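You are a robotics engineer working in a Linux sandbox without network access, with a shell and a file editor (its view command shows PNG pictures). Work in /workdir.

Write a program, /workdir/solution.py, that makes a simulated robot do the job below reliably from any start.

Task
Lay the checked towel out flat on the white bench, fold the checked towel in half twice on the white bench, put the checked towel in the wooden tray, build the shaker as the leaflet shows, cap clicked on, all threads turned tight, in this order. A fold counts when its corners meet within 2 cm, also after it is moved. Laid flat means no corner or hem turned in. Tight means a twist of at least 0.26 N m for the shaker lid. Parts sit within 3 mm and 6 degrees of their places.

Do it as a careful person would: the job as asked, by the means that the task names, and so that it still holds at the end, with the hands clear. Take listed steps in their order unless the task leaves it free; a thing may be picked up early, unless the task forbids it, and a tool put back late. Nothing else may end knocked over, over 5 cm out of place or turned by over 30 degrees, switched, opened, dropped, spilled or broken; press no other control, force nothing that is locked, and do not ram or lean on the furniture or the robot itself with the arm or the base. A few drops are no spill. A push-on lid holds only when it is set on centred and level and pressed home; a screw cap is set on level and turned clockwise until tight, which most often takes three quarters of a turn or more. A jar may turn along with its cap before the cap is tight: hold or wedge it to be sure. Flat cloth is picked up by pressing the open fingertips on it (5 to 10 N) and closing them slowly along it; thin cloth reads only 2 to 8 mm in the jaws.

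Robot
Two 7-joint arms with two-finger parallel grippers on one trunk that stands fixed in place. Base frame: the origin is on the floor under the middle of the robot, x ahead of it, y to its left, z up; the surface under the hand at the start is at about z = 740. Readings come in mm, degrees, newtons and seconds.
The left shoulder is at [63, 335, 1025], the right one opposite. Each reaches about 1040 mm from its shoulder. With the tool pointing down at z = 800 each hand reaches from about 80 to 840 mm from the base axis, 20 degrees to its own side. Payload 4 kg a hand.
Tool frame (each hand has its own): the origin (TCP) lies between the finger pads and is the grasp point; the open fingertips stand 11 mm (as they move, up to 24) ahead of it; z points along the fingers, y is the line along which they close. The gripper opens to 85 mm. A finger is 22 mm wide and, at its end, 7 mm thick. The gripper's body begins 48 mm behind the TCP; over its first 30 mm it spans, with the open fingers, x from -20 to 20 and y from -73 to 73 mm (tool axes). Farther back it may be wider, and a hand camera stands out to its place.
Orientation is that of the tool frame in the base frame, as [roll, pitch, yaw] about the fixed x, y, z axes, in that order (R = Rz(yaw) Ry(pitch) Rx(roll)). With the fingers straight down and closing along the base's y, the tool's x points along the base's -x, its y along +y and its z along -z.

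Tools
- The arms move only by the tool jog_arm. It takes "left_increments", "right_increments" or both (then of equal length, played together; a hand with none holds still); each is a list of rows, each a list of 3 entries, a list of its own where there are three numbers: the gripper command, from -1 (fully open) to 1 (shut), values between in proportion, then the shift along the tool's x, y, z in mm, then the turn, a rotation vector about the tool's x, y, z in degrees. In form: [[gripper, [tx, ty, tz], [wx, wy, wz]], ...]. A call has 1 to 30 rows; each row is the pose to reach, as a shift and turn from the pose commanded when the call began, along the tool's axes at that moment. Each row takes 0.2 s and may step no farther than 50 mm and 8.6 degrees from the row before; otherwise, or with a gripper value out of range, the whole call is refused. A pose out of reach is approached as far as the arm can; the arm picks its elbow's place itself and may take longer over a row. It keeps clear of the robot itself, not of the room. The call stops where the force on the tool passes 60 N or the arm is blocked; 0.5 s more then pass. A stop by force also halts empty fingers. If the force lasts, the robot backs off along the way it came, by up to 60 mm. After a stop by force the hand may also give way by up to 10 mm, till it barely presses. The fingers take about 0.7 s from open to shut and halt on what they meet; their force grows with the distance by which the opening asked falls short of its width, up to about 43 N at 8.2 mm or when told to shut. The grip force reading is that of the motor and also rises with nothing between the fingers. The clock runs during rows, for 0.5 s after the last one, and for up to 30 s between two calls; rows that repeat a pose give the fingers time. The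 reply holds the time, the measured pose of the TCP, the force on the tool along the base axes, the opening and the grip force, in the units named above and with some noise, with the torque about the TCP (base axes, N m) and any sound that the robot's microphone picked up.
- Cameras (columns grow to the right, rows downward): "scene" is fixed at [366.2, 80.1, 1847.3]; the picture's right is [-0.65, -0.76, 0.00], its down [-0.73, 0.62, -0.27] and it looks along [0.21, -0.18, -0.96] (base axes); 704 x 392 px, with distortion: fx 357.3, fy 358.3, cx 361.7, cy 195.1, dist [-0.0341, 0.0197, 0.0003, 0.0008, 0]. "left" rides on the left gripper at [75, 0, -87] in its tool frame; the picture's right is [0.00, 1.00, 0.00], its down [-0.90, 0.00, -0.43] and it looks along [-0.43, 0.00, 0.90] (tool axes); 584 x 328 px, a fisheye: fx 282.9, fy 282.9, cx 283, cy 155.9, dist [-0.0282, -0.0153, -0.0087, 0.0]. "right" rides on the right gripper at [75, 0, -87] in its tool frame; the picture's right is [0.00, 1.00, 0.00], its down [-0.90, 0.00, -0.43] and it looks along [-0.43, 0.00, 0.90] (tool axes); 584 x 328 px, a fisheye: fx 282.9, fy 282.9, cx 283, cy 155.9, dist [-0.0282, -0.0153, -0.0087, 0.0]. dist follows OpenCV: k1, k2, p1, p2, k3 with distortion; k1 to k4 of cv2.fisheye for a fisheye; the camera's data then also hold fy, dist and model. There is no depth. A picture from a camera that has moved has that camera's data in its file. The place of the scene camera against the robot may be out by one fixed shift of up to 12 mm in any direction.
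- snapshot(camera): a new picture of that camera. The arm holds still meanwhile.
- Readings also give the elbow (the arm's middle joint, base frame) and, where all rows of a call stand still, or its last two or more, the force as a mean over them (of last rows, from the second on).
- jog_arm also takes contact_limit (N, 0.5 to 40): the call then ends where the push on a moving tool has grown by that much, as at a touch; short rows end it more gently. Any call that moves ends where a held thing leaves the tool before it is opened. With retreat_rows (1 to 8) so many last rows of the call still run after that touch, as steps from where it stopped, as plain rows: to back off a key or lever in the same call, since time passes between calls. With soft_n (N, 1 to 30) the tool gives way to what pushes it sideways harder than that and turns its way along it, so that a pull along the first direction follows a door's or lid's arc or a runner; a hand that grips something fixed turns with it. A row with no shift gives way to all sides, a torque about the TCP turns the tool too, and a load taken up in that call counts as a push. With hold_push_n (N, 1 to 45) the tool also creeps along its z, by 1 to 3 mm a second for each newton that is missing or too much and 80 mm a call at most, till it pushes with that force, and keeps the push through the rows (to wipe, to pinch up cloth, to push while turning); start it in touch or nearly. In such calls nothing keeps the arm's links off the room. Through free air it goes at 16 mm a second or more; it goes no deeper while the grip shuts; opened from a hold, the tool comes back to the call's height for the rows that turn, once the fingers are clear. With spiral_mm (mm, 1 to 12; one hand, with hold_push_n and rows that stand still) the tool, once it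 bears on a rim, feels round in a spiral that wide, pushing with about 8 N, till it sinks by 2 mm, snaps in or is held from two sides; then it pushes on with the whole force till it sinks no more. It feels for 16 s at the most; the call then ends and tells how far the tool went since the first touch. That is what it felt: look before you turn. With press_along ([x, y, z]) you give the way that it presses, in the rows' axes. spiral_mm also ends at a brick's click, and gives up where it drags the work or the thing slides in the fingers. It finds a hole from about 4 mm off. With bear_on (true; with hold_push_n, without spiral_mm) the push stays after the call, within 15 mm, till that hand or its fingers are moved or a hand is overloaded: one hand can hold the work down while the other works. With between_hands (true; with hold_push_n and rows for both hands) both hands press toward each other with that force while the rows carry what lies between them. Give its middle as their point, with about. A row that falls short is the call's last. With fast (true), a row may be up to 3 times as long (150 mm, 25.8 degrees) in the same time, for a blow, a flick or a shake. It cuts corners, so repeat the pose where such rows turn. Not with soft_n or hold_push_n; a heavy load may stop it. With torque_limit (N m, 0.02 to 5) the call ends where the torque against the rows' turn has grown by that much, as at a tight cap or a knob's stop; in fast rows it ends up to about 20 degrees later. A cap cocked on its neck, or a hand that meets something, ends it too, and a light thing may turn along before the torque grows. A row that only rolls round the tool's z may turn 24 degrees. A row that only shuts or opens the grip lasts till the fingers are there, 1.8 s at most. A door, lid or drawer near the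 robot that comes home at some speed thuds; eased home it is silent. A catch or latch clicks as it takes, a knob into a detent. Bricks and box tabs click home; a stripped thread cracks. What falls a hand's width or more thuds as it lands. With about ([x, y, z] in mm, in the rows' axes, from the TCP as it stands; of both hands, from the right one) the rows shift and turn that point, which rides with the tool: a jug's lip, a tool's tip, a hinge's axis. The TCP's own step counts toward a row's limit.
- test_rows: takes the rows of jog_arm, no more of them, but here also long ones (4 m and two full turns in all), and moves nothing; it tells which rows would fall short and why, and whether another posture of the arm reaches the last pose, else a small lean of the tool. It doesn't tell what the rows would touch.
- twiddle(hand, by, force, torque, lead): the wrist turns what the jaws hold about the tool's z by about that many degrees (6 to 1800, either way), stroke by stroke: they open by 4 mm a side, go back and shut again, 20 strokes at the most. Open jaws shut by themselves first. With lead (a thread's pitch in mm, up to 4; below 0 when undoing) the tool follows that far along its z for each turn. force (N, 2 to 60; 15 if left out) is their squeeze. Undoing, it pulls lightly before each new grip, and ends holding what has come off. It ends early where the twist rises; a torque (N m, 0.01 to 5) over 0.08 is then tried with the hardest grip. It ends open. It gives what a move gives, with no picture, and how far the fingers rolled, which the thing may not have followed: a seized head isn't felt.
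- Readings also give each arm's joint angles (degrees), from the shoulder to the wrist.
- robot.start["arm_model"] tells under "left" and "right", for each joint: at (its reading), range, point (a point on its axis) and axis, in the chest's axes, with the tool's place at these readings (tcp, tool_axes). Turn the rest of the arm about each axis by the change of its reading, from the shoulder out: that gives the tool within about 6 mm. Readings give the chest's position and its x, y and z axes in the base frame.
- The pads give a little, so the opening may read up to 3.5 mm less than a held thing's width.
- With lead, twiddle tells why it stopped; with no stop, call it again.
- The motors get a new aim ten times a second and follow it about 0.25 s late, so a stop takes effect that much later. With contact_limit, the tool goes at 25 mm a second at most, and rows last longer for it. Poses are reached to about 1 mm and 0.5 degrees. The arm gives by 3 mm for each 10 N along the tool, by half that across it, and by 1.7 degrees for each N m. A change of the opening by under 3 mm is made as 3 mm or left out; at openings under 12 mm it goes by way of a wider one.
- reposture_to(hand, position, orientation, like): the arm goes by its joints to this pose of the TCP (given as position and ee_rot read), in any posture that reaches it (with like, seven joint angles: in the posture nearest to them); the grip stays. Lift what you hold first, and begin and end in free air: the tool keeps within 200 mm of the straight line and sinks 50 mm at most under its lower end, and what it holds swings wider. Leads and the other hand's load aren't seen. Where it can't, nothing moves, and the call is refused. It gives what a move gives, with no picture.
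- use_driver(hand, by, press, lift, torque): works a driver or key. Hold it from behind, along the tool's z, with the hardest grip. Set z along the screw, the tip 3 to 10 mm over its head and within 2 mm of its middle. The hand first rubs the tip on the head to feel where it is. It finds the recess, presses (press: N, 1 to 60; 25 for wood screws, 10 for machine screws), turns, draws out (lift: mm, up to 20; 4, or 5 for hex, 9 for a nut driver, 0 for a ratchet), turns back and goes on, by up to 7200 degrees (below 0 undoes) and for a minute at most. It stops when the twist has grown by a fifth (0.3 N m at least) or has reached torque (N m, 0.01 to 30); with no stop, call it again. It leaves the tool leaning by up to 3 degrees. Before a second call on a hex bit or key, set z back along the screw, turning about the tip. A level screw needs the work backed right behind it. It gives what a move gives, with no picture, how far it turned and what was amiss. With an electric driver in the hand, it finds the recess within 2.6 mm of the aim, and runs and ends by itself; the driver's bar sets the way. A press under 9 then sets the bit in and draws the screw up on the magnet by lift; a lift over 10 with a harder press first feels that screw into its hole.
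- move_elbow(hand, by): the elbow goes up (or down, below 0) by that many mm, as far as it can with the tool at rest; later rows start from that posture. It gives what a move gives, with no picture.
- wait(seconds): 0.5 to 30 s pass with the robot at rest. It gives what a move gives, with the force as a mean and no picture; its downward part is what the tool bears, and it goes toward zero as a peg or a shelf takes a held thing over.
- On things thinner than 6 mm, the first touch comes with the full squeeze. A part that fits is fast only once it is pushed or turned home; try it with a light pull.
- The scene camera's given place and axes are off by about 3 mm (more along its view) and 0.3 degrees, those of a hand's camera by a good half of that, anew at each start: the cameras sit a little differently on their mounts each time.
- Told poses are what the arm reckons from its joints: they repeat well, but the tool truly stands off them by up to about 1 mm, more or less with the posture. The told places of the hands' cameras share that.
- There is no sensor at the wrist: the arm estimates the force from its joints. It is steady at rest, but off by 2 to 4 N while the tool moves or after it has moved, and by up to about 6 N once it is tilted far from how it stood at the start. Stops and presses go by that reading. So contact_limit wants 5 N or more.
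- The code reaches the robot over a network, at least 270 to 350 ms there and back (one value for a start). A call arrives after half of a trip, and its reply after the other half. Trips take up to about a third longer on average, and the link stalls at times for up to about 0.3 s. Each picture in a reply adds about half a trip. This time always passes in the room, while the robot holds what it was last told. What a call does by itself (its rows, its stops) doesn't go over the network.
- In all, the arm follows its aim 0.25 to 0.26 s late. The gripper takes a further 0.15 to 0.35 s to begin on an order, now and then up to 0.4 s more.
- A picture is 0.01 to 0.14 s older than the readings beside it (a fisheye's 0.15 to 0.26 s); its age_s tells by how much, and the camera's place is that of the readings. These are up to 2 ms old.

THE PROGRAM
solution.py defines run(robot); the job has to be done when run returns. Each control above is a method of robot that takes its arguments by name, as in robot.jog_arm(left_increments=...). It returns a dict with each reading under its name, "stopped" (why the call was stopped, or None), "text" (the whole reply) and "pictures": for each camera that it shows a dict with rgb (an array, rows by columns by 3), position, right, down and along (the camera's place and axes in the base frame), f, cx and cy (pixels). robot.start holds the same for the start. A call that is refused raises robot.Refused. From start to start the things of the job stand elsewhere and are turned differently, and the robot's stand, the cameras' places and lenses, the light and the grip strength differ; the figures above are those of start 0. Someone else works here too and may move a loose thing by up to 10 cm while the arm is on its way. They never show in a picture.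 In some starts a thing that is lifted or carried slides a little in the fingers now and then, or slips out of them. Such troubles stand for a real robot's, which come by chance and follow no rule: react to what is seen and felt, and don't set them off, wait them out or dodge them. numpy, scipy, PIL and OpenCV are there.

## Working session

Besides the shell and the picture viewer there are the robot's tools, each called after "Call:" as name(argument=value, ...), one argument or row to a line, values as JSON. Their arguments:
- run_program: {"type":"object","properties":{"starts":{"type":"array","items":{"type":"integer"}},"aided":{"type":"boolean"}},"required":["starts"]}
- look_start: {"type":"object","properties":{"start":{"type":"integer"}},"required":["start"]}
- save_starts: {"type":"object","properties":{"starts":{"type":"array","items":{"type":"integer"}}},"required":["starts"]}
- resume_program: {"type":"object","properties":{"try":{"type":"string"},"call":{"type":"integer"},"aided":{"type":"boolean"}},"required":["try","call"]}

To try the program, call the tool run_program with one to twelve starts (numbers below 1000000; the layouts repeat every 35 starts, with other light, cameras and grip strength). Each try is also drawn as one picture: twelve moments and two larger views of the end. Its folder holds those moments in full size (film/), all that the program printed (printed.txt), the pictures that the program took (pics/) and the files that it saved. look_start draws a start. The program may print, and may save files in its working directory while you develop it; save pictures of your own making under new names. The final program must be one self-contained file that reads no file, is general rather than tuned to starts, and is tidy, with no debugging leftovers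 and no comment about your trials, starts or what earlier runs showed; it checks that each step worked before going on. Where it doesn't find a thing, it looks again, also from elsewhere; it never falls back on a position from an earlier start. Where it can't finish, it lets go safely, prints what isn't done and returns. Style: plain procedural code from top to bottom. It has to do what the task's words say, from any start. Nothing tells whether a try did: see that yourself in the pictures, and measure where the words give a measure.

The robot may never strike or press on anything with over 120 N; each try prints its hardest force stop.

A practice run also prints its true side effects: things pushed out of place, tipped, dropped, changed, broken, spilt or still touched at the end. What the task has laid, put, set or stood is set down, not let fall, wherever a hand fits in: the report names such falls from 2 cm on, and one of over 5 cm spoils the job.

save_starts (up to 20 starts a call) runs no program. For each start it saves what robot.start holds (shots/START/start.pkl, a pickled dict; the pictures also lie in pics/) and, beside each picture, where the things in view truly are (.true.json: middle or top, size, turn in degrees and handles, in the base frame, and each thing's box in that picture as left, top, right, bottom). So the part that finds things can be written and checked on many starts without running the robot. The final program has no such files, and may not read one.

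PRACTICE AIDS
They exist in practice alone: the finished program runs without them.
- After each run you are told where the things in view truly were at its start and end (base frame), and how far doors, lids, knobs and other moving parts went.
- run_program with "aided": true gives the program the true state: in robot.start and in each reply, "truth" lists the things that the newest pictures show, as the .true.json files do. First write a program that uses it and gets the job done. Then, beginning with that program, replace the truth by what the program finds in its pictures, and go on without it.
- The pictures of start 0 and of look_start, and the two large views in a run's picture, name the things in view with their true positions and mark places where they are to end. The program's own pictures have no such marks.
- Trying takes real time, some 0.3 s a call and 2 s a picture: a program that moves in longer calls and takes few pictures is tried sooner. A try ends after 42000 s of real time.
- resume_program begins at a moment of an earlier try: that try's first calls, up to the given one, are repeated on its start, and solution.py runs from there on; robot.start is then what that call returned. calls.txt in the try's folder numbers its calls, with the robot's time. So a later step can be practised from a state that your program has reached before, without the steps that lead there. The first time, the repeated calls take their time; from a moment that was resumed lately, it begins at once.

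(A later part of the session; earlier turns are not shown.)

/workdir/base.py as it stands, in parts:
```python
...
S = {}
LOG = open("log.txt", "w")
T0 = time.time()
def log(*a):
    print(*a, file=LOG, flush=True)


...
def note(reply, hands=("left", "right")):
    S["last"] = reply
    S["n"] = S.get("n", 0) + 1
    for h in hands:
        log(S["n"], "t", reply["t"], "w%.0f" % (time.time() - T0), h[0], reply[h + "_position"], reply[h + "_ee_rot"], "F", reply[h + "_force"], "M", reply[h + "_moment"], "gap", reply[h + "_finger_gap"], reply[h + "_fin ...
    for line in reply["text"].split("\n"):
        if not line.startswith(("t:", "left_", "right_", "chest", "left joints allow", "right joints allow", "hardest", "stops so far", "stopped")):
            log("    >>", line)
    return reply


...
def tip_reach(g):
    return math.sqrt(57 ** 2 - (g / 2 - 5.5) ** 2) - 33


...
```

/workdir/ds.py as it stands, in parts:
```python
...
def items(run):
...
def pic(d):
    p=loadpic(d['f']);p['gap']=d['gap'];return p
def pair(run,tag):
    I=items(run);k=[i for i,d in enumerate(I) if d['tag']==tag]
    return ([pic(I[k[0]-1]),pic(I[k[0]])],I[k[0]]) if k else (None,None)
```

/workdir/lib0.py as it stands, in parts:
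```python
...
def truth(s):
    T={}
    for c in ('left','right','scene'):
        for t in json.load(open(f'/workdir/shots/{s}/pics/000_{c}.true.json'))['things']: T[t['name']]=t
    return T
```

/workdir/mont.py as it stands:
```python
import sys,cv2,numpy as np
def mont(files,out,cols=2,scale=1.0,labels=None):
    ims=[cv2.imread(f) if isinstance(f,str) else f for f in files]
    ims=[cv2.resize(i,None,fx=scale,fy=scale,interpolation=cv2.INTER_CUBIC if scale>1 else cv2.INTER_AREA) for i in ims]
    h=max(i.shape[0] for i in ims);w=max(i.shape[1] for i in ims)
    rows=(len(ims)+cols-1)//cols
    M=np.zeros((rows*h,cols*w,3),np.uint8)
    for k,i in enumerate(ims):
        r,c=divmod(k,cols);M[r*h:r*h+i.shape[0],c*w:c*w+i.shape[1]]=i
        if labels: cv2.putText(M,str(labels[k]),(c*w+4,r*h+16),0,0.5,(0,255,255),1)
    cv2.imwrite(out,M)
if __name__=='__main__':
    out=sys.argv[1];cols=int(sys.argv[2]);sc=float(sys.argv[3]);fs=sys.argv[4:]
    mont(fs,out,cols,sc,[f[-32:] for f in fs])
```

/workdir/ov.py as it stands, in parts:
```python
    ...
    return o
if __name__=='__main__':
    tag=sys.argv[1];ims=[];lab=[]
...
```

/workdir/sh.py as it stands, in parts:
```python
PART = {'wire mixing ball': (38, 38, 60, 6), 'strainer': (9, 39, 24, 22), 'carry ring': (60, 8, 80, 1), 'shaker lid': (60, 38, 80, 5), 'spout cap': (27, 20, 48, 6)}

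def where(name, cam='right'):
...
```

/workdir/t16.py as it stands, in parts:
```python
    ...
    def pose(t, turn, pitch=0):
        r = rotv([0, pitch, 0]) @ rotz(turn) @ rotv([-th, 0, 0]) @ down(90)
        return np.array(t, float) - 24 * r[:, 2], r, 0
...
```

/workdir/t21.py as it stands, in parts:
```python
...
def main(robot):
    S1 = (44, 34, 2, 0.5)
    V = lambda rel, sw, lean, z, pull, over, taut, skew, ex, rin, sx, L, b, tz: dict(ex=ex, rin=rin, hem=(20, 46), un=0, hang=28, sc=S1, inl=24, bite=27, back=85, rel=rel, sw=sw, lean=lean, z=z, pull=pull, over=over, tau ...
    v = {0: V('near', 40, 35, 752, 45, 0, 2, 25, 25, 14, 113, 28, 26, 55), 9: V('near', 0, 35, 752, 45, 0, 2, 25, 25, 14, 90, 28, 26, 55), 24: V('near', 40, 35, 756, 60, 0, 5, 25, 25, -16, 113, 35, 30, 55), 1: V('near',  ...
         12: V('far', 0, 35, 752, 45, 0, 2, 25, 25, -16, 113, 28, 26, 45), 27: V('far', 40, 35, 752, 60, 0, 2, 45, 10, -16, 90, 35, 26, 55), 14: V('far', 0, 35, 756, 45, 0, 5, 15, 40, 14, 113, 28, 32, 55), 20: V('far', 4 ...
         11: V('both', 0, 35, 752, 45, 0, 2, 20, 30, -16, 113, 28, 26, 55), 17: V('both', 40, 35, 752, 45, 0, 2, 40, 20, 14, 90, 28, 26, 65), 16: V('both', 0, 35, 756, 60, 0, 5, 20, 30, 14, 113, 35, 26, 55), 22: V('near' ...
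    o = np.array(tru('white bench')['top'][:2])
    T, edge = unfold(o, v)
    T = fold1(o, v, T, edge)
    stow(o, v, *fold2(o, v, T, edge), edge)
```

View /tmp/m.png

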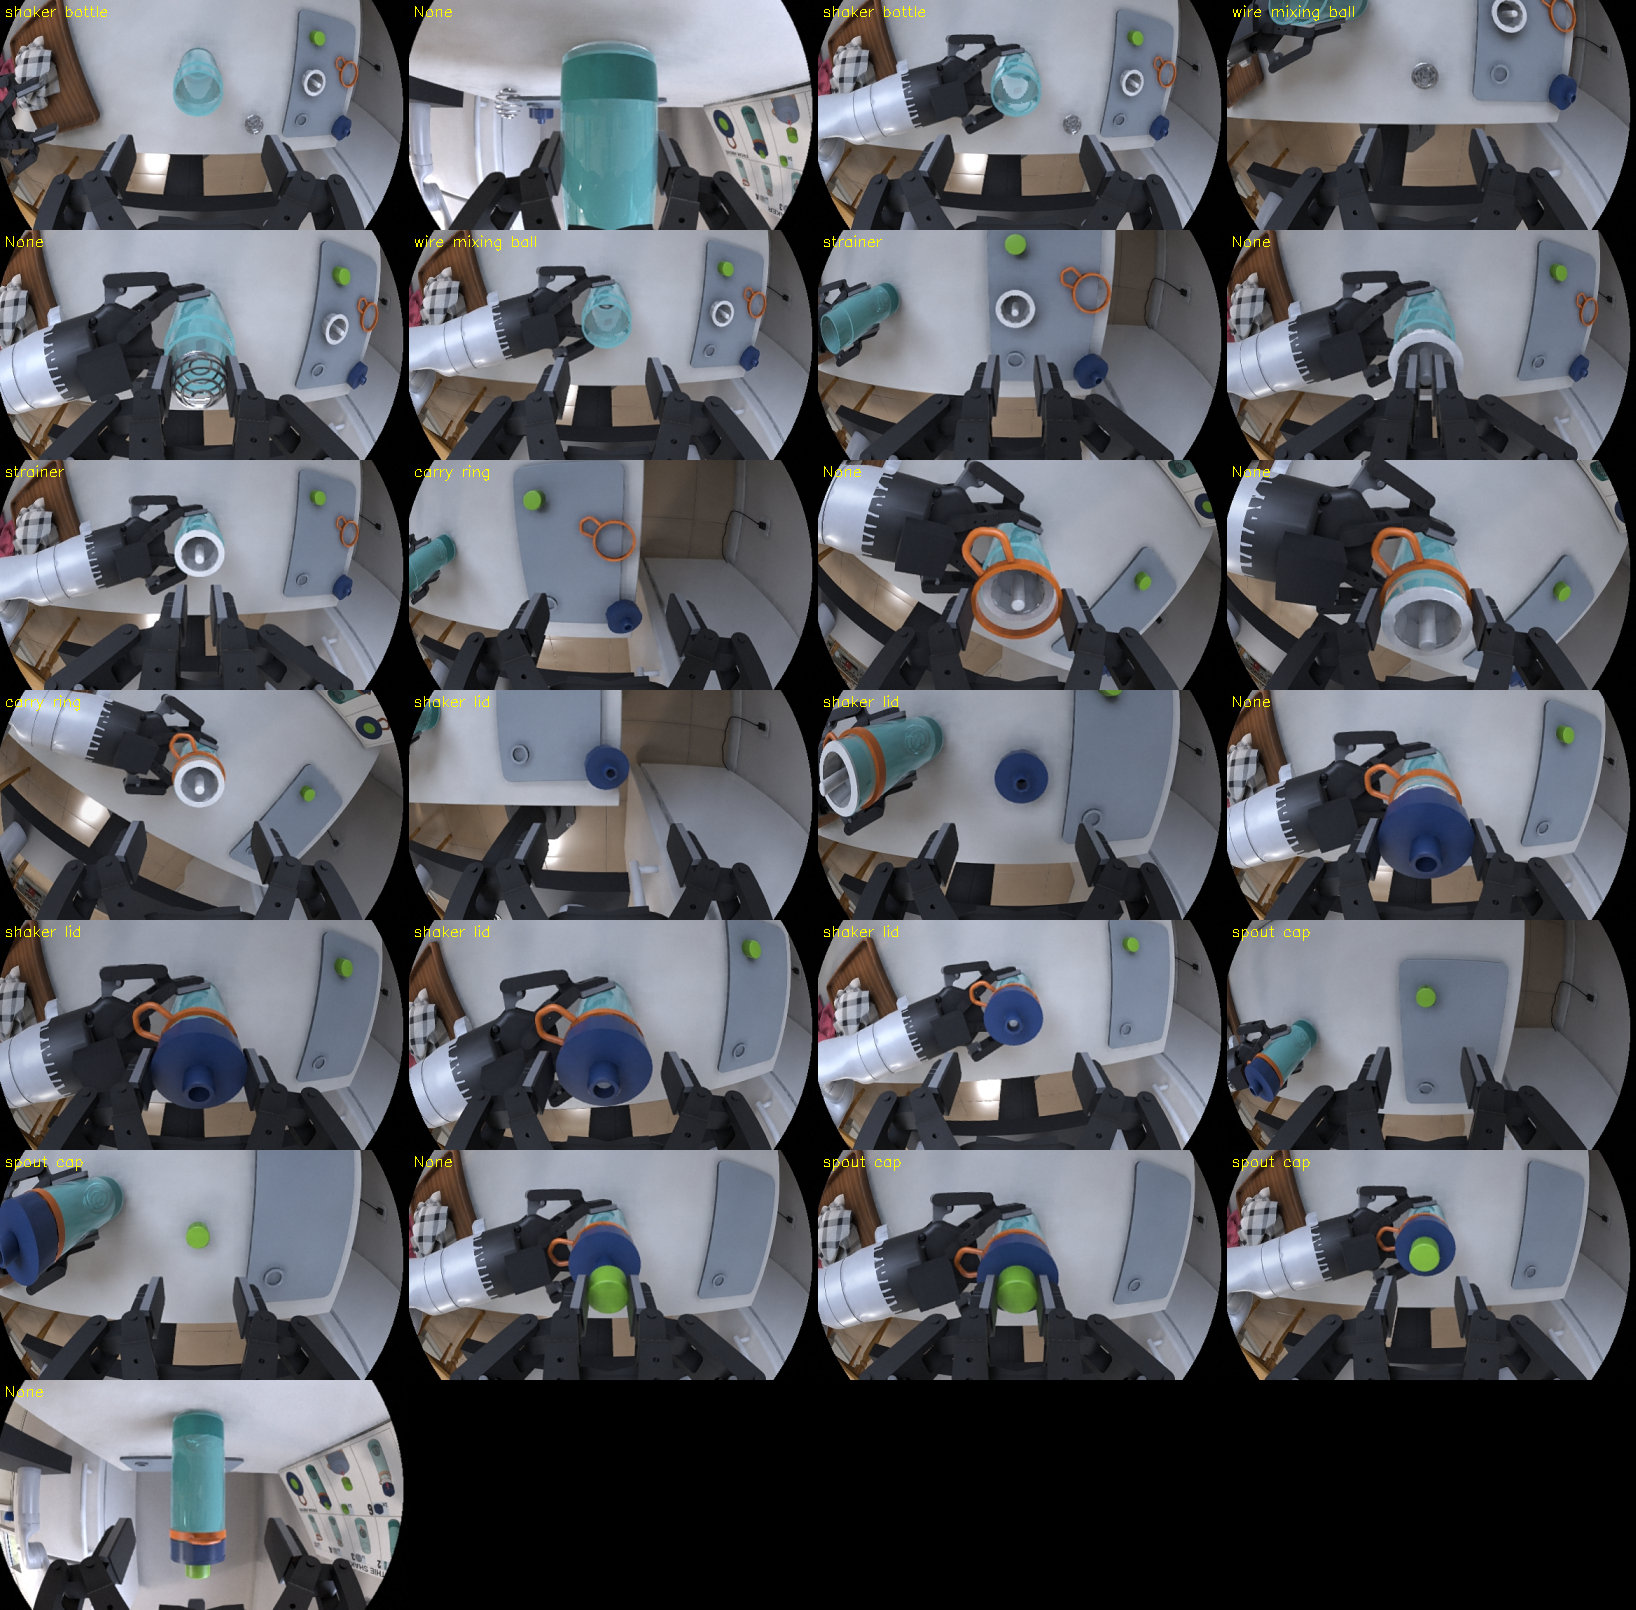

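```bash
cd /workdir && cat > eyes.py <<'E'
TOP = 740.0
PITCH = 39.0


def project(pic, points):
    """Pixels of points in the base frame; off the picture where the fingers hide them."""
    d = np.asarray(points, float) - pic["position"]
    x, y, z = d @ np.array(pic["right"]), d @ np.array(pic["down"]), d @ np.array(pic["along"])
    r = np.hypot(x, y) + 1e-9
    t = np.arctan2(r, z)
    k = pic["dist"]
    if pic["model"] == "fisheye":
        bent = t * (1 + k[0] * t ** 2 + k[1] * t ** 4 + k[2] * t ** 6 + k[3] * t ** 8)
        back = np.maximum(0.90 * y + 0.43 * z, 1e-6)
        ahead = 64 * (0.90 * z - 0.43 * y) / back - 87
        hidden = (ahead < -38) | (ahead < tip_reach(pic["gap"]) + 4) & (86 * abs(x) / back > pic["gap"] / 2 - 4)
        bent = np.where((t > 0.98) | hidden, 99, bent)
    else:
        a = np.tan(np.minimum(t, 1.2))
        bent = a * (1 + k[0] * a ** 2 + k[1] * a ** 4 + k[4] * a ** 6)
    return np.stack([pic["cx"] + pic["f"] * bent * x / r, pic["cy"] + pic["fy"] * bent * y / r], -1)


def balanced(pic, opening):
    """The picture with its colours scaled so that the bench is white."""
    rgb = pic["rgb"].astype(np.float32)
    middle = rgb[:190, 70:-70].reshape(-1, 3)
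    low, high = np.percentile(middle.min(1), (55, 92))
    white = np.median(middle[(middle.min(1) >= low) & (middle.min(1) <= high)], 0)
    return dict(pic, gap=min(opening, 85), rgb=rgb / white)


def sample(pic, points, image=None):
    uv = project(pic, points).astype(np.float32)
    image = pic["rgb"] if image is None else image
    return cv2.remap(image, uv[..., 0], uv[..., 1], cv2.INTER_LINEAR, borderValue=(math.nan,) * 3)


def grid(centre, half, z, step):
    a = np.arange(-half, half + step / 2, step)
    x, y = np.meshgrid(centre[0] + a, centre[1] + a, indexing="ij")
    return np.stack([x, y, np.full_like(x, z)], -1)


def disc(mm, step=2.0):
    n = int(mm / step) | 1
    return cv2.getStructuringElement(cv2.MORPH_ELLIPSE, (n, n))


def ramp(v, low, high):
    return np.clip((v - low) / (high - low), 0, 1).astype(np.float32)


def hue(pic, name):
    """How much each pixel has the colour of a thing, from 0 to 1."""
    rgb = cv2.GaussianBlur(pic["rgb"], (0, 0), 0.7)
    r, g, b = np.moveaxis(rgb / (rgb.sum(-1, keepdims=True) + 0.15), -1, 0)
    if name == "cap":
        return ramp(g - b, 0.06, 0.2) * ramp(g - r, 0.0, 0.04)
    if name == "ring":
        return ramp(r - b, 0.08, 0.26) * ramp(r - g, 0.04, 0.1) * ramp(rgb[..., 0], 0.25, 0.45)
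    if name == "lid":
        return ramp(b - r, 0.08, 0.2) * ramp(b - g, 0.04, 0.1)
    if name == "bottle":
        return ramp(np.minimum(g, b) - r, 0.02, 0.06) * ramp(g - b, -0.07, -0.04)
    if name == "tray":
        return ramp(r - b, 0.08, 0.16) * ramp(g - b, 0.0, 0.03)
    plain = 1 - ramp(np.ptp(rgb, axis=-1) / (rgb.mean(-1) + 0.1), 0.25, 0.45)
    if name == "strainer":
        return np.log(rgb.mean(-1) + 0.1) * plain
    grey = np.log(rgb.mean(-1) + 0.1)
    return np.minimum(abs(grey - cv2.medianBlur(grey, 5)) + abs(grey - cv2.GaussianBlur(grey, (0, 0), 2)) / 2, 0.15) * cv2.erode(plain, disc(14)) / 0.15


def band(inner, outer, step, reach):
    r = np.linalg.norm(grid((0, 0), reach, 0, step), axis=-1)
    k = ramp(r, inner - step / 2, inner + step / 2) ** (inner > 0) * (1 - ramp(r, outer - step / 2, outer + step / 2))
    return k / k.sum()


LOOKS = {"ball": (19, (0, 18), (23, 28), 0.2), "strainer": (22, (20, 25), (8, 17), 0.3), "ring": (6, (26, 30), (14, 23), 0.3),
         "lid": (14, (0, 29), (33, 39), 0.5), "cap": (10, (0, 13), (16, 21), 0.5)}


def spot(pic, name, centre, half, foot=TOP + 4, allowed=None):
    """The best match of a small part in a picture: its place and how clear it is (1 is the least that counts)."""
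    height, inside, outside, least = LOOKS[name]
    points = grid(centre, half + 42, foot + height, 1.5)
    like = sample(pic, points, hue(pic, name))
    seen = np.isfinite(like).astype(np.float32)
    plus, minus = band(*inside, 1.5, 42), band(*outside, 1.5, 42)
    mean = lambda image, kernel: cv2.filter2D(image, -1, kernel, borderType=cv2.BORDER_CONSTANT)
    like = np.nan_to_num(like)
    score = mean(like, plus) / (mean(seen, plus) + 1e-6) - mean(like, minus) / (mean(seen, minus) + 1e-6)
    good = (mean(seen, plus) > 0.9) & (mean(seen, minus) > 0.7) & (np.linalg.norm(points[..., :2] - centre[:2], axis=-1) < half)
    if allowed:
        good &= allowed(points)
    score = np.where(good, score, 0)
    i, j = np.unravel_index(score.argmax(), score.shape)
    near = np.linalg.norm(points - points[i, j], axis=-1) < 7
    weight = np.maximum(score[near] - 0.85 * score[i, j], 0) + 1e-9
    return weight @ points[near][:, :2] / weight.sum(), score[i, j] / least
E
cat > vt1.py <<'E'
from ds import *
import math
exec(open('base.py').read().replace('open("log.txt", "w")','None'));exec(open('eyes.py').read())
N={'wire mixing ball':'ball','strainer':'strainer','carry ring':'ring','shaker lid':'lid','spout cap':'cap'}
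def cen(n,t):
    c=np.array(t['centre'][:2],float)
    if n=='ring': a=math.radians(t['yaw']+90);c=c-13.5*np.array([math.cos(a),math.sin(a)])
    return c
if __name__=='__main__':
  for run in sorted(glob.glob('runs/027_start*')):
    I=[d for d in items(run) if d['name']];s=I[0]['s'];T=truth(s);o=np.array(T['white bench']['top'][:2])
    ok=lambda P:(P[...,0]>o[0]-350)&(P[...,1]>o[1]-695)&(P[...,1]<o[1]-380)&(P[...,0]<o[0]+110)
    print(s,end=' ')
    for full,n in N.items():
        r=[spot(balanced(pic(d),d['gap']),n,o+[-120,-560],260,allowed=ok) for d in I[:2]]
        e=[(np.linalg.norm(p-cen(n,T[full])),q) for p,q in r]
        print(n,'%d/%.1f %d/%.1f'%(*e[0],*e[1]),end=' | ')
    print();print('    ',end='')
    for d in I[2:]:
        if d['name'] in N and d['c'][2]<790 and d['gap']>20:
            n=N[d['name']];c=cen(n,dict(centre=d['c'],yaw=d['yaw']))
            p=balanced(pic(d),d['gap'])
            if np.linalg.norm(p['position'][:2]-c)>110: continue
            q,sc=spot(p,n,c,100,foot=max(d['ft'][0],740) if d['tilt']<5 else 745,allowed=lambda P:(P[...,0]>o[0]-350)&(P[...,1]>o[1]-695))
            print(n,np.round(q-c,1),'%.1f'%sc,end=' ')
    print()
E
python vt1.py
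```

```text
13 ball 1/2.5 248/1.2 | strainer 349/0.9 1/2.4 | ring 0/3.1 0/2.9 | lid 2/1.9 40/0.5 | cap 13/1.4 458/0.6 | 
    ball [-2.8 -0.4] 2.6 strainer [-2.8  0.5] 2.7 
16 ball 3/2.1 103/1.6 | strainer 3/3.0 3/2.5 | ring 2/2.9 2/2.9 | lid 8/1.8 429/0.2 | cap 493/0.0 2/1.0 | 
    ball [1.7 2.3] 2.4 strainer [3.  2.2] 2.8 ring [2.5 2.4] 3.1 ring [10.8  0.6] 0.8 lid [2.3 3.4] 1.9 
18 ball 3/2.0 135/1.4 | strainer 2/2.7 2/2.6 | ring 1/3.0 1/2.7 | lid 5/1.9 53/0.2 | cap 6/1.4 1/2.0 | 
    ball [0.2 1.5] 2.2 ball [41.1 49.1] 1.4 strainer [0.3 1.9] 2.7 ring [0.3 1.2] 3.1 lid [0.  1.5] 1.7 lid [-2.5  1.1] 2.0 cap [-1.1  1.1] 2.0 cap [-0.6  0.4] 2.0 
21 ball 3/2.8 2/3.1 | strainer 3/2.8 1/2.7 | ring 3/3.0 226/0.0 | lid 7/1.4 3/2.0 | cap 4/1.6 3/1.6 | 
    ball [ 1.9 -0.8] 3.1 ball [-75.8  61.5] 1.5 strainer [ 3.6 -1.6] 2.9 ring [ 3.2 -1.5] 3.2 lid [ 1.1 -1.7] 1.9 lid [-0.1 -2.4] 1.9 cap [ 2.7 -1.7] 1.9 cap [ 1.4 -1.8] 1.9 
29 ball 141/1.7 143/1.6 | strainer 0/3.9 3/3.4 | ring 0/3.0 1/2.6 | lid 2/1.9 39/0.4 | cap 553/0.0 0/1.9 | 
    
3 ball 2/1.7 69/1.3 | strainer 0/2.6 1/2.2 | ring 2/2.8 1/2.4 | lid 0/1.9 412/0.1 | cap 2/1.8 32/0.0 | 
    
30 ball 3/2.0 279/1.4 | strainer 193/0.8 1/2.5 | ring 1/2.9 1/1.8 | lid 0/1.9 44/0.4 | cap 0/2.0 0/1.8 | 
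    ball [0.9 0.3] 2.0 ball [41.5 46.6] 1.2 strainer [ 1.  -0.8] 2.4 
34 ball 5/2.5 66/1.4 | strainer 3/3.3 4/2.8 | ring 3/2.1 3/2.2 | lid 2/1.9 417/0.1 | cap 464/0.0 1/1.9 | 
    ball [-2.9  0.9] 2.9 ball [36.6 50.1] 1.3 strainer [-2.9  1.3] 3.2 Traceback (most recent call last):
  File "/workdir/vt1.py", line 11, in <module>
    I=[d for d in items(run) if d['name']];s=I[0]['s'];T=truth(s);o=np.array(T['white bench']['top'][:2])
                                             ~^^^
IndexError: list index out of range
```

```bash
cd /workdir && cat > vt2.py <<'E'
from vt1 import *
ims=[];lab=[]
for run in ['runs/027_start29','runs/027_start3','runs/027_start30','runs/027_start16']:
    I=[d for d in items(run) if d['name']];s=I[0]['s'];T=truth(s);o=np.array(T['white bench']['top'][:2])
    p=balanced(pic(I[0]),85);P=grid(o+[-200,-540],170,763,1.0)
    a=np.nan_to_num(sample(p,P))[::-1,::-1,::-1]*200;b=np.nan_to_num(sample(p,P,hue(p,'ball')))[::-1,::-1]*255
    ims+=[a.clip(0,255).astype(np.uint8),cv2.cvtColor(b.astype(np.uint8),cv2.COLOR_GRAY2BGR)];lab+=[s,s]
mont(ims,'/tmp/m.png',4,1.2,lab)
E
python vt2.py
```

```text
(no output)
```

View /tmp/m.png

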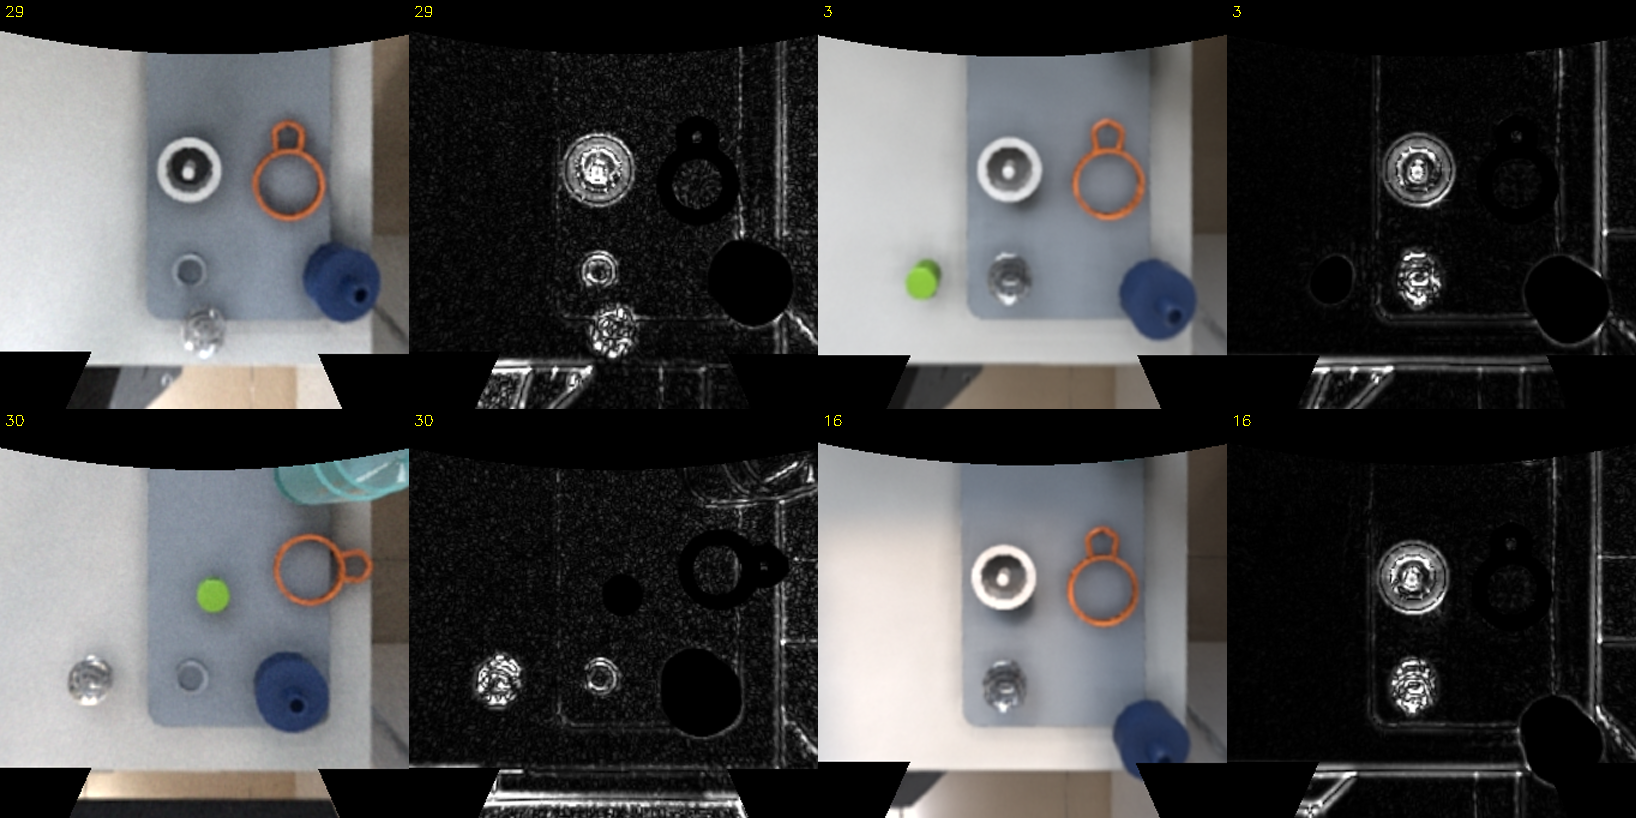

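```bash
cd /workdir && python - <<'E'
s=open('eyes.py').read()
a=s.index('def project');b=s.index('def grid')
s=s[:a]+'''def bent(pic, angle):
    """Distance from the picture's centre, in focal lengths, of a ray at this angle to the camera's axis."""
    k = pic["dist"]
    return angle * (1 + k[0] * angle ** 2 + k[1] * angle ** 4 + k[2] * angle ** 6 + k[3] * angle ** 8)


def project(pic, points):
    d = np.asarray(points, float) - pic["position"]
    x, y, z = d @ np.array(pic["right"]), d @ np.array(pic["down"]), d @ np.array(pic["along"])
    r = np.hypot(x, y) + 1e-9
    scale = bent(pic, np.minimum(np.arctan2(r, z), 1.3)) / r
    return np.stack([pic["cx"] + pic["f"] * scale * x, pic["cy"] + pic["fy"] * scale * y], -1)


def prepared(pic, opening):
    """A hand camera's picture with the bench scaled to white, and with the pixels that the fingers leave free."""
    rgb = pic["rgb"].astype(np.float32)
    middle = rgb[:190, 70:-70].reshape(-1, 3)
    low, high = np.percentile(middle.min(1), (55, 92))
    white = np.median(middle[(middle.min(1) >= low) & (middle.min(1) <= high)], 0)
    y, x = np.indices(rgb.shape[:2])
    x, y = (x - pic["cx"]) / pic["f"], (y - pic["cy"]) / pic["fy"]
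    angles = np.linspace(0, 1.3, 100)
    angle = np.interp(np.hypot(x, y), bent(pic, angles), angles)
    z = np.hypot(x, y) / np.tan(angle + 1e-9) + 1e-9
    back = np.maximum(0.90 * y + 0.43 * z, 1e-6)
    ahead = 64 * (0.90 * z - 0.43 * y) / back - 87
    hidden = (ahead < -38) | (ahead < tip_reach(opening) + 4) & (86 * abs(x) / back > opening / 2 - 4)
    return dict(pic, rgb=rgb / white, free=~hidden & (angle < 0.98))


def sample(pic, points, image=None):
    """The picture's values at a grid of points; nan where it does not show them."""
    uv = project(pic, points).astype(np.float32)
    image = (pic["rgb"] if image is None else image).astype(np.float32)
    image[~pic["free"]] = math.nan
    return cv2.remap(image, uv[..., 0], uv[..., 1], cv2.INTER_LINEAR, borderValue=(math.nan,) * 3)


'''+s[b:]
s=s.replace('"ball": (19, (0, 18), (23, 28), 0.2)','"ball": (19, (9, 18), (23, 28), 0.2)').replace('(8, 17), 0.3)','(8, 17), 0.45)')
s+='''

def loop_heading(pic, centre, z):
    """The direction in which the ring's loop stands out."""
    turns = np.arange(0, 360, 5)
    like = sample(pic, np.array([[np.r_[centre, z] + r * heading(a) for r in range(36, 56, 2)] for a in turns]), hue(pic, "ring"))
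    total = np.nansum(like, 1) @ np.array([heading(a) for a in turns])
    return math.degrees(math.atan2(total[1], total[0]))


def bottle_axis(tilt, az):
    return heading(az) * math.sin(math.radians(tilt)) + UP * math.cos(math.radians(tilt))


def bottle_middle(x, y, tilt):
    return np.array([x, y, TOP + 2 + 75 * math.cos(math.radians(tilt)) + 29 * math.sin(math.radians(tilt))])


def bottle_misfit(views, x, y, tilt, az):
    """How badly the outline of a bottle in this pose matches the teal in the pictures: -1 is a perfect match."""
    axis, side = bottle_axis(tilt, az), heading(az + 90)
    turn = np.linspace(0, 2 * math.pi, 24, endpoint=False)[:, None]
    circle = np.cos(turn) * side + np.sin(turn) * np.cross(axis, side)
    shell = bottle_middle(x, y, tilt) + np.vstack([r * circle + along * axis for along, r in ((-75, 29), (50, 29), (75, 26.5))])
    gain = total = 0
    for pic, like in views:
        outline = np.zeros(like.shape, np.uint8)
        cv2.fillConvexPoly(outline, cv2.convexHull(np.int32(project(pic, shell) * 16)), 255, cv2.LINE_AA, 4)
        outline = outline * pic["free"] / np.float32(255)
        gain += np.sum(outline * (2 * like - 1))
        total += like.sum()
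    return -gain / max(total, 1)


def bottle_pose(pics, centre, half, allowed):
    """Fits a cylinder to the teal: its middle, its tilt, the heading of its mouth, and whether it matches at all."""
    points = grid(centre, half, TOP + 30, 3.0)
    views, blobs = [], []
    for pic in pics:
        like = hue(pic, "bottle") * pic["free"]
        blob = cv2.morphologyEx(np.uint8(like > 0.5), cv2.MORPH_CLOSE, disc(30))
        count, labels = cv2.connectedComponents(cv2.morphologyEx(blob, cv2.MORPH_OPEN, disc(30)))
        found = [(sample(pic, points, labels == k) > 0.5) & allowed(points) for k in range(1, count)]
        if found and max(map(np.sum, found)) > 150:
            k = np.argmax(list(map(np.sum, found)))
            contours = cv2.findContours(np.uint8(labels == k + 1), cv2.RETR_EXTERNAL, cv2.CHAIN_APPROX_SIMPLE)[0]
            body = cv2.drawContours(np.zeros_like(blob), contours, -1, 1, -1)
            views.append((pic, np.maximum(like * cv2.dilate(body, disc(14)), cv2.erode(body, disc(10)))))
            blobs.append((pic["position"][:2], points[found[k]][:, :2]))
    if not views:
        return None
    eye, blob = max(blobs, key=lambda b: len(b[1]))
    c = blob.mean(0)
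    long_way = np.linalg.svd(blob - c, full_matrices=False)[2][0]
    az = math.degrees(math.atan2(long_way[1], long_way[0]))

    def fit(pose, start, steps):
        f = minimize(lambda v: bottle_misfit(views, *pose(v)), start, method="Nelder-Mead",
                     options=dict(initial_simplex=np.vstack([start, start + np.diag(steps)]), xatol=0.3, fatol=1e-3, maxfev=170))
        return f.fun, pose(f.x)
    fits = [fit(lambda v: (*v, 0, 0), c + (eye - c) * 0.2, (12, 12))]
    if fits[0][0] > -0.88:
        fits += [fit(lambda v: (*v[:2], min(v[2], 90), v[3]), np.r_[c, 80, a], (15, 15, -20, 12)) for a in (az, az + 180)]
    misfit, (x, y, tilt, az) = min(fits)
    middle = bottle_middle(x, y, tilt)
    if tilt > 78:
        ends = np.array([[middle + 20 * UP + heading(az) * way * k for k in range(52, 66)] for way in (1, -1)])
        shade = np.nanmean([np.nanmean(sample(pic, ends), (1, 2)) for pic, _ in views], 0)
        tilt, az = 90, az + 180 * (shade[0] < shade[1])
    return (middle, tilt, (az + 180) % 360 - 180, misfit) if misfit < -0.5 else None
'''
open('eyes.py','w').write(s)
s=open('vt1.py').read().replace("exec(open('eyes.py').read())","""
from scipy.optimize import minimize
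UP=np.array([0,0,1.])
def heading(deg): return np.array([math.cos(math.radians(deg)), math.sin(math.radians(deg)), 0.0])
exec(open('eyes.py').read());balanced=prepared""").replace("'None'));\n","'None'))\n").replace("s=I[0]['s'];","\n    if not I: continue\n    s=I[0]['s'];").replace("if d['name']];","if d['name']]")
open('vt1.py','w').write(s)
E
cat > vt2.py <<'E'
from vt1 import *
import time,warnings;warnings.simplefilter('ignore')
for run in sorted(glob.glob('runs/027_start*')):
    I=[d for d in items(run) if d['name']]
    if not I: continue
    s=I[0]['s'];T=truth(s);o=np.array(T['white bench']['top'][:2])
    ok=lambda P:(P[...,0]>o[0]-350)&(P[...,1]>o[1]-695)&(P[...,0]<o[0]+100)
    for k,d in enumerate(I):
        if d['name']=='shaker bottle':
            ps=[prepared(pic(x),min(85,x['gap'])) for x in ([I[k-1],d] if k<3 else [d])]
            t0=time.time();r=bottle_pose(ps,o+[-100,-500],300,ok)
            print(s,k,d['c'],d['tilt'],d['yaw'],'->',r and (np.round(r[0]-d['c'],1),round(r[1]),round(r[2]),round(r[3],2)),'%.1fs'%(time.time()-t0))
        if d['name']=='carry ring' and d['c'][2]<790:
            p=prepared(pic(d),d['gap']);c=spot(p,'ring',d['c'][:2],60)[0];print('  loop',loop_heading(p,c,752),d['yaw']+90)
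E
python vt2.py
```

```text
13 1 [ 707. -437.  769.] 90.0 82.0 -> (array([1.4, 0.3, 2. ]), 90, -8, np.float64(-0.93)) 0.1s
13 2 [ 707. -437.  769.] 90.0 82.0 -> (array([-0.6,  0.6,  2. ]), 90, -7, np.float64(-0.88)) 0.1s
13 3 [ 508. -130.  768.] 90.0 88.0 -> (array([-2.7,  0.8,  3. ]), 90, -1, np.float64(-0.91)) 0.1s
13 4 [ 508. -130.  768.] 90.0 88.0 -> (array([-3.,  1.,  3.]), 90, 0, np.float64(-0.92)) 0.1s
13 5 [ 592. -112.  815.] 0.0 155.0 -> (array([-0.8, -0.3,  2. ]), 0, 0, np.float64(-0.9)) 0.0s
13 6 [ 592. -112.  815.] 0.0 155.0 -> (array([-1. , -0.4,  2. ]), 0, 0, np.float64(-0.9)) 0.0s
13 7 [ 530. -110.  815.] 0.0 156.0 -> (array([-1.3, -0.3,  2. ]), 0, 0, np.float64(-0.91)) 0.0s
13 8 [ 531. -110.  815.] 0.0 156.0 -> (array([-2.1,  0.2,  2. ]), 0, 0, np.float64(-0.89)) 0.0s
16 1 [ 635. -469.  823.] 0.0 -106.0 -> (array([ 1.3,  0.4, -6. ]), 0, 0, np.float64(-0.93)) 0.0s
16 2 [ 635. -469.  823.] 0.0 -106.0 -> (array([ 0.3,  1.7, -6. ]), 0, 0, np.float64(-0.91)) 0.0s
16 3 [ 584. -190.  769.] 90.0 -176.0 -> (array([3.6, 2.6, 2. ]), 90, 94, np.float64(-0.93)) 0.1s
16 4 [ 589. -193.  769.] 90.0 -176.0 -> (array([ 4.3, -3.3,  2. ]), 90, -86, np.float64(-0.68)) 0.1s
  loop 0.6192407300037606 1.0
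  loop 88.19183937028859 61.0
18 1 [ 748. -337.  815.] 0.0 -87.0 -> (array([-1.2,  1.1,  2. ]), 0, 0, np.float64(-0.95)) 0.0s
18 2 [ 748. -337.  815.] 0.0 -87.0 -> (array([-0.4,  1.1,  2. ]), 0, 0, np.float64(-0.93)) 0.0s
18 3 [581. -60. 815.] 0.0 -87.0 -> (array([1.9, 0.4, 2. ]), 0, 0, np.float64(-0.91)) 0.0s
18 4 [581. -60. 815.] 0.0 -87.0 -> (array([-26.9,   5.4,   6.8]), 28, -10, np.float64(-0.86)) 0.1s
  loop 25.865132691326604 59.0
21 1 [ 696. -445.  815.] 0.0 -160.0 -> (array([ 2.6, -1.9,  2. ]), 0, 0, np.float64(-0.96)) 0.0s
21 2 [ 696. -445.  815.] 0.0 -160.0 -> (array([ 2.7, -1.8,  2. ]), 0, 0, np.float64(-0.95)) 0.0s
21 3 [ 579. -160.  815.] 0.0 -160.0 -> (array([ 3.1, -2.2,  2. ]), 0, 0, np.float64(-0.96)) 0.0s
21 4 [ 580. -160.  815.] 0.0 -159.0 -> (array([ 3.6, -1.6,  2. ]), 0, 0, np.float64(-0.91)) 0.0s
  loop 103.93066050483775 87.0
29 1 [ 789. -308.  798.] 65.0 90.0 -> (array([ 1.3,  0.4, -0.2]), 67, -6, np.float64(-0.95)) 0.1s
29 2 [ 789. -308.  798.] 65.0 90.0 -> (array([ 1. , -0.1, -3.8]), 71, -7, np.float64(-0.95)) 0.1s
29 3 [642. -60. 815.] 0.0 94.0 -> (array([ 2.3, -1. ,  2. ]), 0, 0, np.float64(-0.94)) 0.0s
29 4 [642. -60. 815.] 0.0 94.0 -> (array([2. , 0.1, 2. ]), 0, 0, np.float64(-0.94)) 0.0s
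29 5 [581. -60. 815.] 0.0 94.0 -> (array([ 1.7, -0.2,  2. ]), 0, 0, np.float64(-0.94)) 0.0s
29 6 [580. -60. 815.] 0.0 93.0 -> (array([0.9, 0.4, 2. ]), 0, 0, np.float64(-0.89)) 0.0s
3 1 [ 689. -421.  823.] 0.0 116.0 -> (array([-0.3, -2.7, -6. ]), 0, 0, np.float64(-0.95)) 0.0s
3 2 [ 689. -421.  823.] 0.0 116.0 -> (array([-1.5, -1.6, -6. ]), 0, 0, np.float64(-0.92)) 0.0s
30 1 [ 499. -418.  823.] 0.0 -95.0 -> (array([ 0.7, -0.7, -6. ]), 0, 0, np.float64(-0.94)) 0.0s
30 2 [ 499. -418.  823.] 0.0 -95.0 -> (array([-0. ,  0.2, -6. ]), 0, 0, np.float64(-0.93)) 0.0s
30 3 [ 480. -109.  815.] 0.0 -95.0 -> (array([3., 0., 2.]), 0, 0, np.float64(-0.92)) 0.0s
30 4 [ 481. -109.  815.] 0.0 -95.0 -> (array([2. , 0.3, 2. ]), 0, 0, np.float64(-0.87)) 0.1s
34 1 [ 677. -331.  823.] 0.0 180.0 -> (array([-4.4,  0.4, -6. ]), 0, 0, np.float64(-0.89)) 0.0s
34 2 [ 677. -331.  823.] 0.0 180.0 -> (array([-4.8,  0.7, -6. ]), 0, 0, np.float64(-0.9)) 0.0s
34 3 [576. -60. 815.] 0.0 180.0 -> (array([-2. ,  0.4,  2. ]), 0, 0, np.float64(-0.95)) 0.0s
34 4 [579. -61. 815.] 0.0 -180.0 -> (array([-2.2,  0.5,  2. ]), 0, 0, np.float64(-0.91)) 0.0s
8 1 [ 773. -424.  769.] 90.0 -79.0 -> (array([2. , 0.5, 2. ]), 90, 10, np.float64(-0.94)) 0.1s
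8 2 [ 773. -424.  769.] 90.0 -79.0 -> (array([2.1, 0.8, 2. ]), 90, 11, np.float64(-0.93)) 0.1s
8 3 [ 509. -117.  769.] 90.0 90.0 -> (array([2.4, 0.9, 2. ]), 90, 0, np.float64(-0.93)) 0.1s
8 4 [ 509. -117.  769.] 90.0 90.0 -> (array([1.5, 0.5, 2. ]), 90, 1, np.float64(-0.93)) 0.1s
8 5 [ 643. -111.  815.] 0.0 165.0 -> (array([3.7, 0.4, 2. ]), 0, 0, np.float64(-0.95)) 0.0s
8 6 [ 643. -111.  815.] 0.0 165.0 -> (array([3.2, 0.6, 2. ]), 0, 0, np.float64(-0.94)) 0.0s
8 7 [ 580. -109.  815.] 0.0 165.0 -> (array([3.3, 0.3, 2. ]), 0, 0, np.float64(-0.95)) 0.0s
8 8 [ 580. -109.  815.] 0.0 165.0 -> (array([2.2, 0.8, 2. ]), 0, 0, np.float64(-0.91)) 0.0s
  loop 0.0035714609651396946 0.0
```

```bash
cd /workdir && python - <<'E'
s=open('eyes.py').read()
s=s.replace('''        return ramp(r - b, 0.08, 0.26) * ramp(r - g, 0.04, 0.1) * ramp(rgb[..., 0], 0.25, 0.45)''','''        return cv2.morphologyEx(ramp(r - b, 0.08, 0.3) * ramp(r - g, 0.04, 0.14), cv2.MORPH_TOPHAT, disc(44))''')
s=s.replace("min(v[2], 90)","np.clip(v[2], 50, 90)")
open('eyes.py','w').write(s)
E
python vt2.py | grep loop; python vt1.py | cut -c1-200 | head -8
cat > vt3.py <<'E'
from vt1 import *
ims=[];lab=[]
for run,tag in [('029_start22','flat'),('029_start20','flat'),('026_start12','flat'),('029_start22','l1'),('029_start20','l1'),('029_start1','l1'),('029_start22','f1'),('029_start11','f1'),('029_start1','f1')]:
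    ps,d=pair('runs/'+run,tag);ps=[prepared(p,85) for p in ps];c=d['T'].mean(0)[:2]
    if tag=='l1': c=(ps[0]['position'][:2]+ps[1]['position'][:2])/2
    P=grid(c,260,742,1.0);a,b=[sample(p,P) for p in ps];h=a.shape[1]//2
    a[:,:h]=b[:,:h];im=np.ascontiguousarray((np.nan_to_num(a)[::-1,::-1,::-1]*190).clip(0,255).astype(np.uint8))
    for n,q in zip('ABCD',d['T']):
        uv=(int(260-q[1]+c[1]),int(260-q[0]+c[0]));cv2.circle(im,uv,3,(0,0,255),1);cv2.putText(im,n,uv,0,0.45,(0,0,255),1)
    ims.append(im);lab.append(run+tag+' %.2f'%d['open'])
mont(ims,'/tmp/m.png',3,1.0,lab)
E
python vt3.py
```

```text
  loop 0.5952980710736315 1.0
  loop 88.269642408744 61.0
  loop 52.62664059064591 59.0
  loop 87.41975824499137 87.0
  loop 0.09097937729604388 0.0
13 ball 1/2.3 249/1.3 | strainer 264/0.6 1/1.6 | ring 0/2.9 0/2.6 | lid 2/1.9 40/0.5 | cap 14/1.3 458/0.6 | 
    ball [-2.7 -0.3] 2.5 strainer [-2.8  0.5] 1.8 
16 ball 4/2.1 92/1.5 | strainer 3/2.0 3/1.6 | ring 2/2.6 2/2.6 | lid 9/1.8 429/0.2 | cap 493/0.0 2/1.0 | 
    ball [1.4 2.6] 2.2 strainer [3.  2.2] 1.8 ring [2.6 2.4] 3.0 ring [10.8  0.4] 0.7 lid [2.3 3.4] 1.9 
18 ball 3/2.2 134/1.4 | strainer 2/1.8 2/1.7 | ring 1/2.7 1/2.3 | lid 5/1.9 54/0.1 | cap 6/1.4 1/2.0 | 
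    ball [-0.   1.4] 2.2 ball [-87.1  40.1] 1.6 strainer [0.3 1.9] 1.8 ring [0.3 1.1] 3.0 lid [0.  1.5] 1.7 lid [-2.5  1.1] 2.0 cap [-1.1  1.1] 2.0 cap [-0.6  0.4] 2.0 
21 ball 3/2.6 3/3.0 | strainer 3/1.9 1/1.8 | ring 3/2.8 226/0.0 | lid 7/1.4 3/2.0 | cap 4/1.6 3/1.6 | 
    ball [ 2.1 -0.8] 3.1 ball [-75.8  62.4] 1.6 strainer [ 3.6 -1.6] 1.9 ring [ 3.2 -1.5] 3.1 lid [ 1.1 -1.7] 1.9 lid [-0.1 -2.4] 1.9 cap [ 2.7 -1.7] 1.9 cap [ 1.4 -1.8] 1.9 
```

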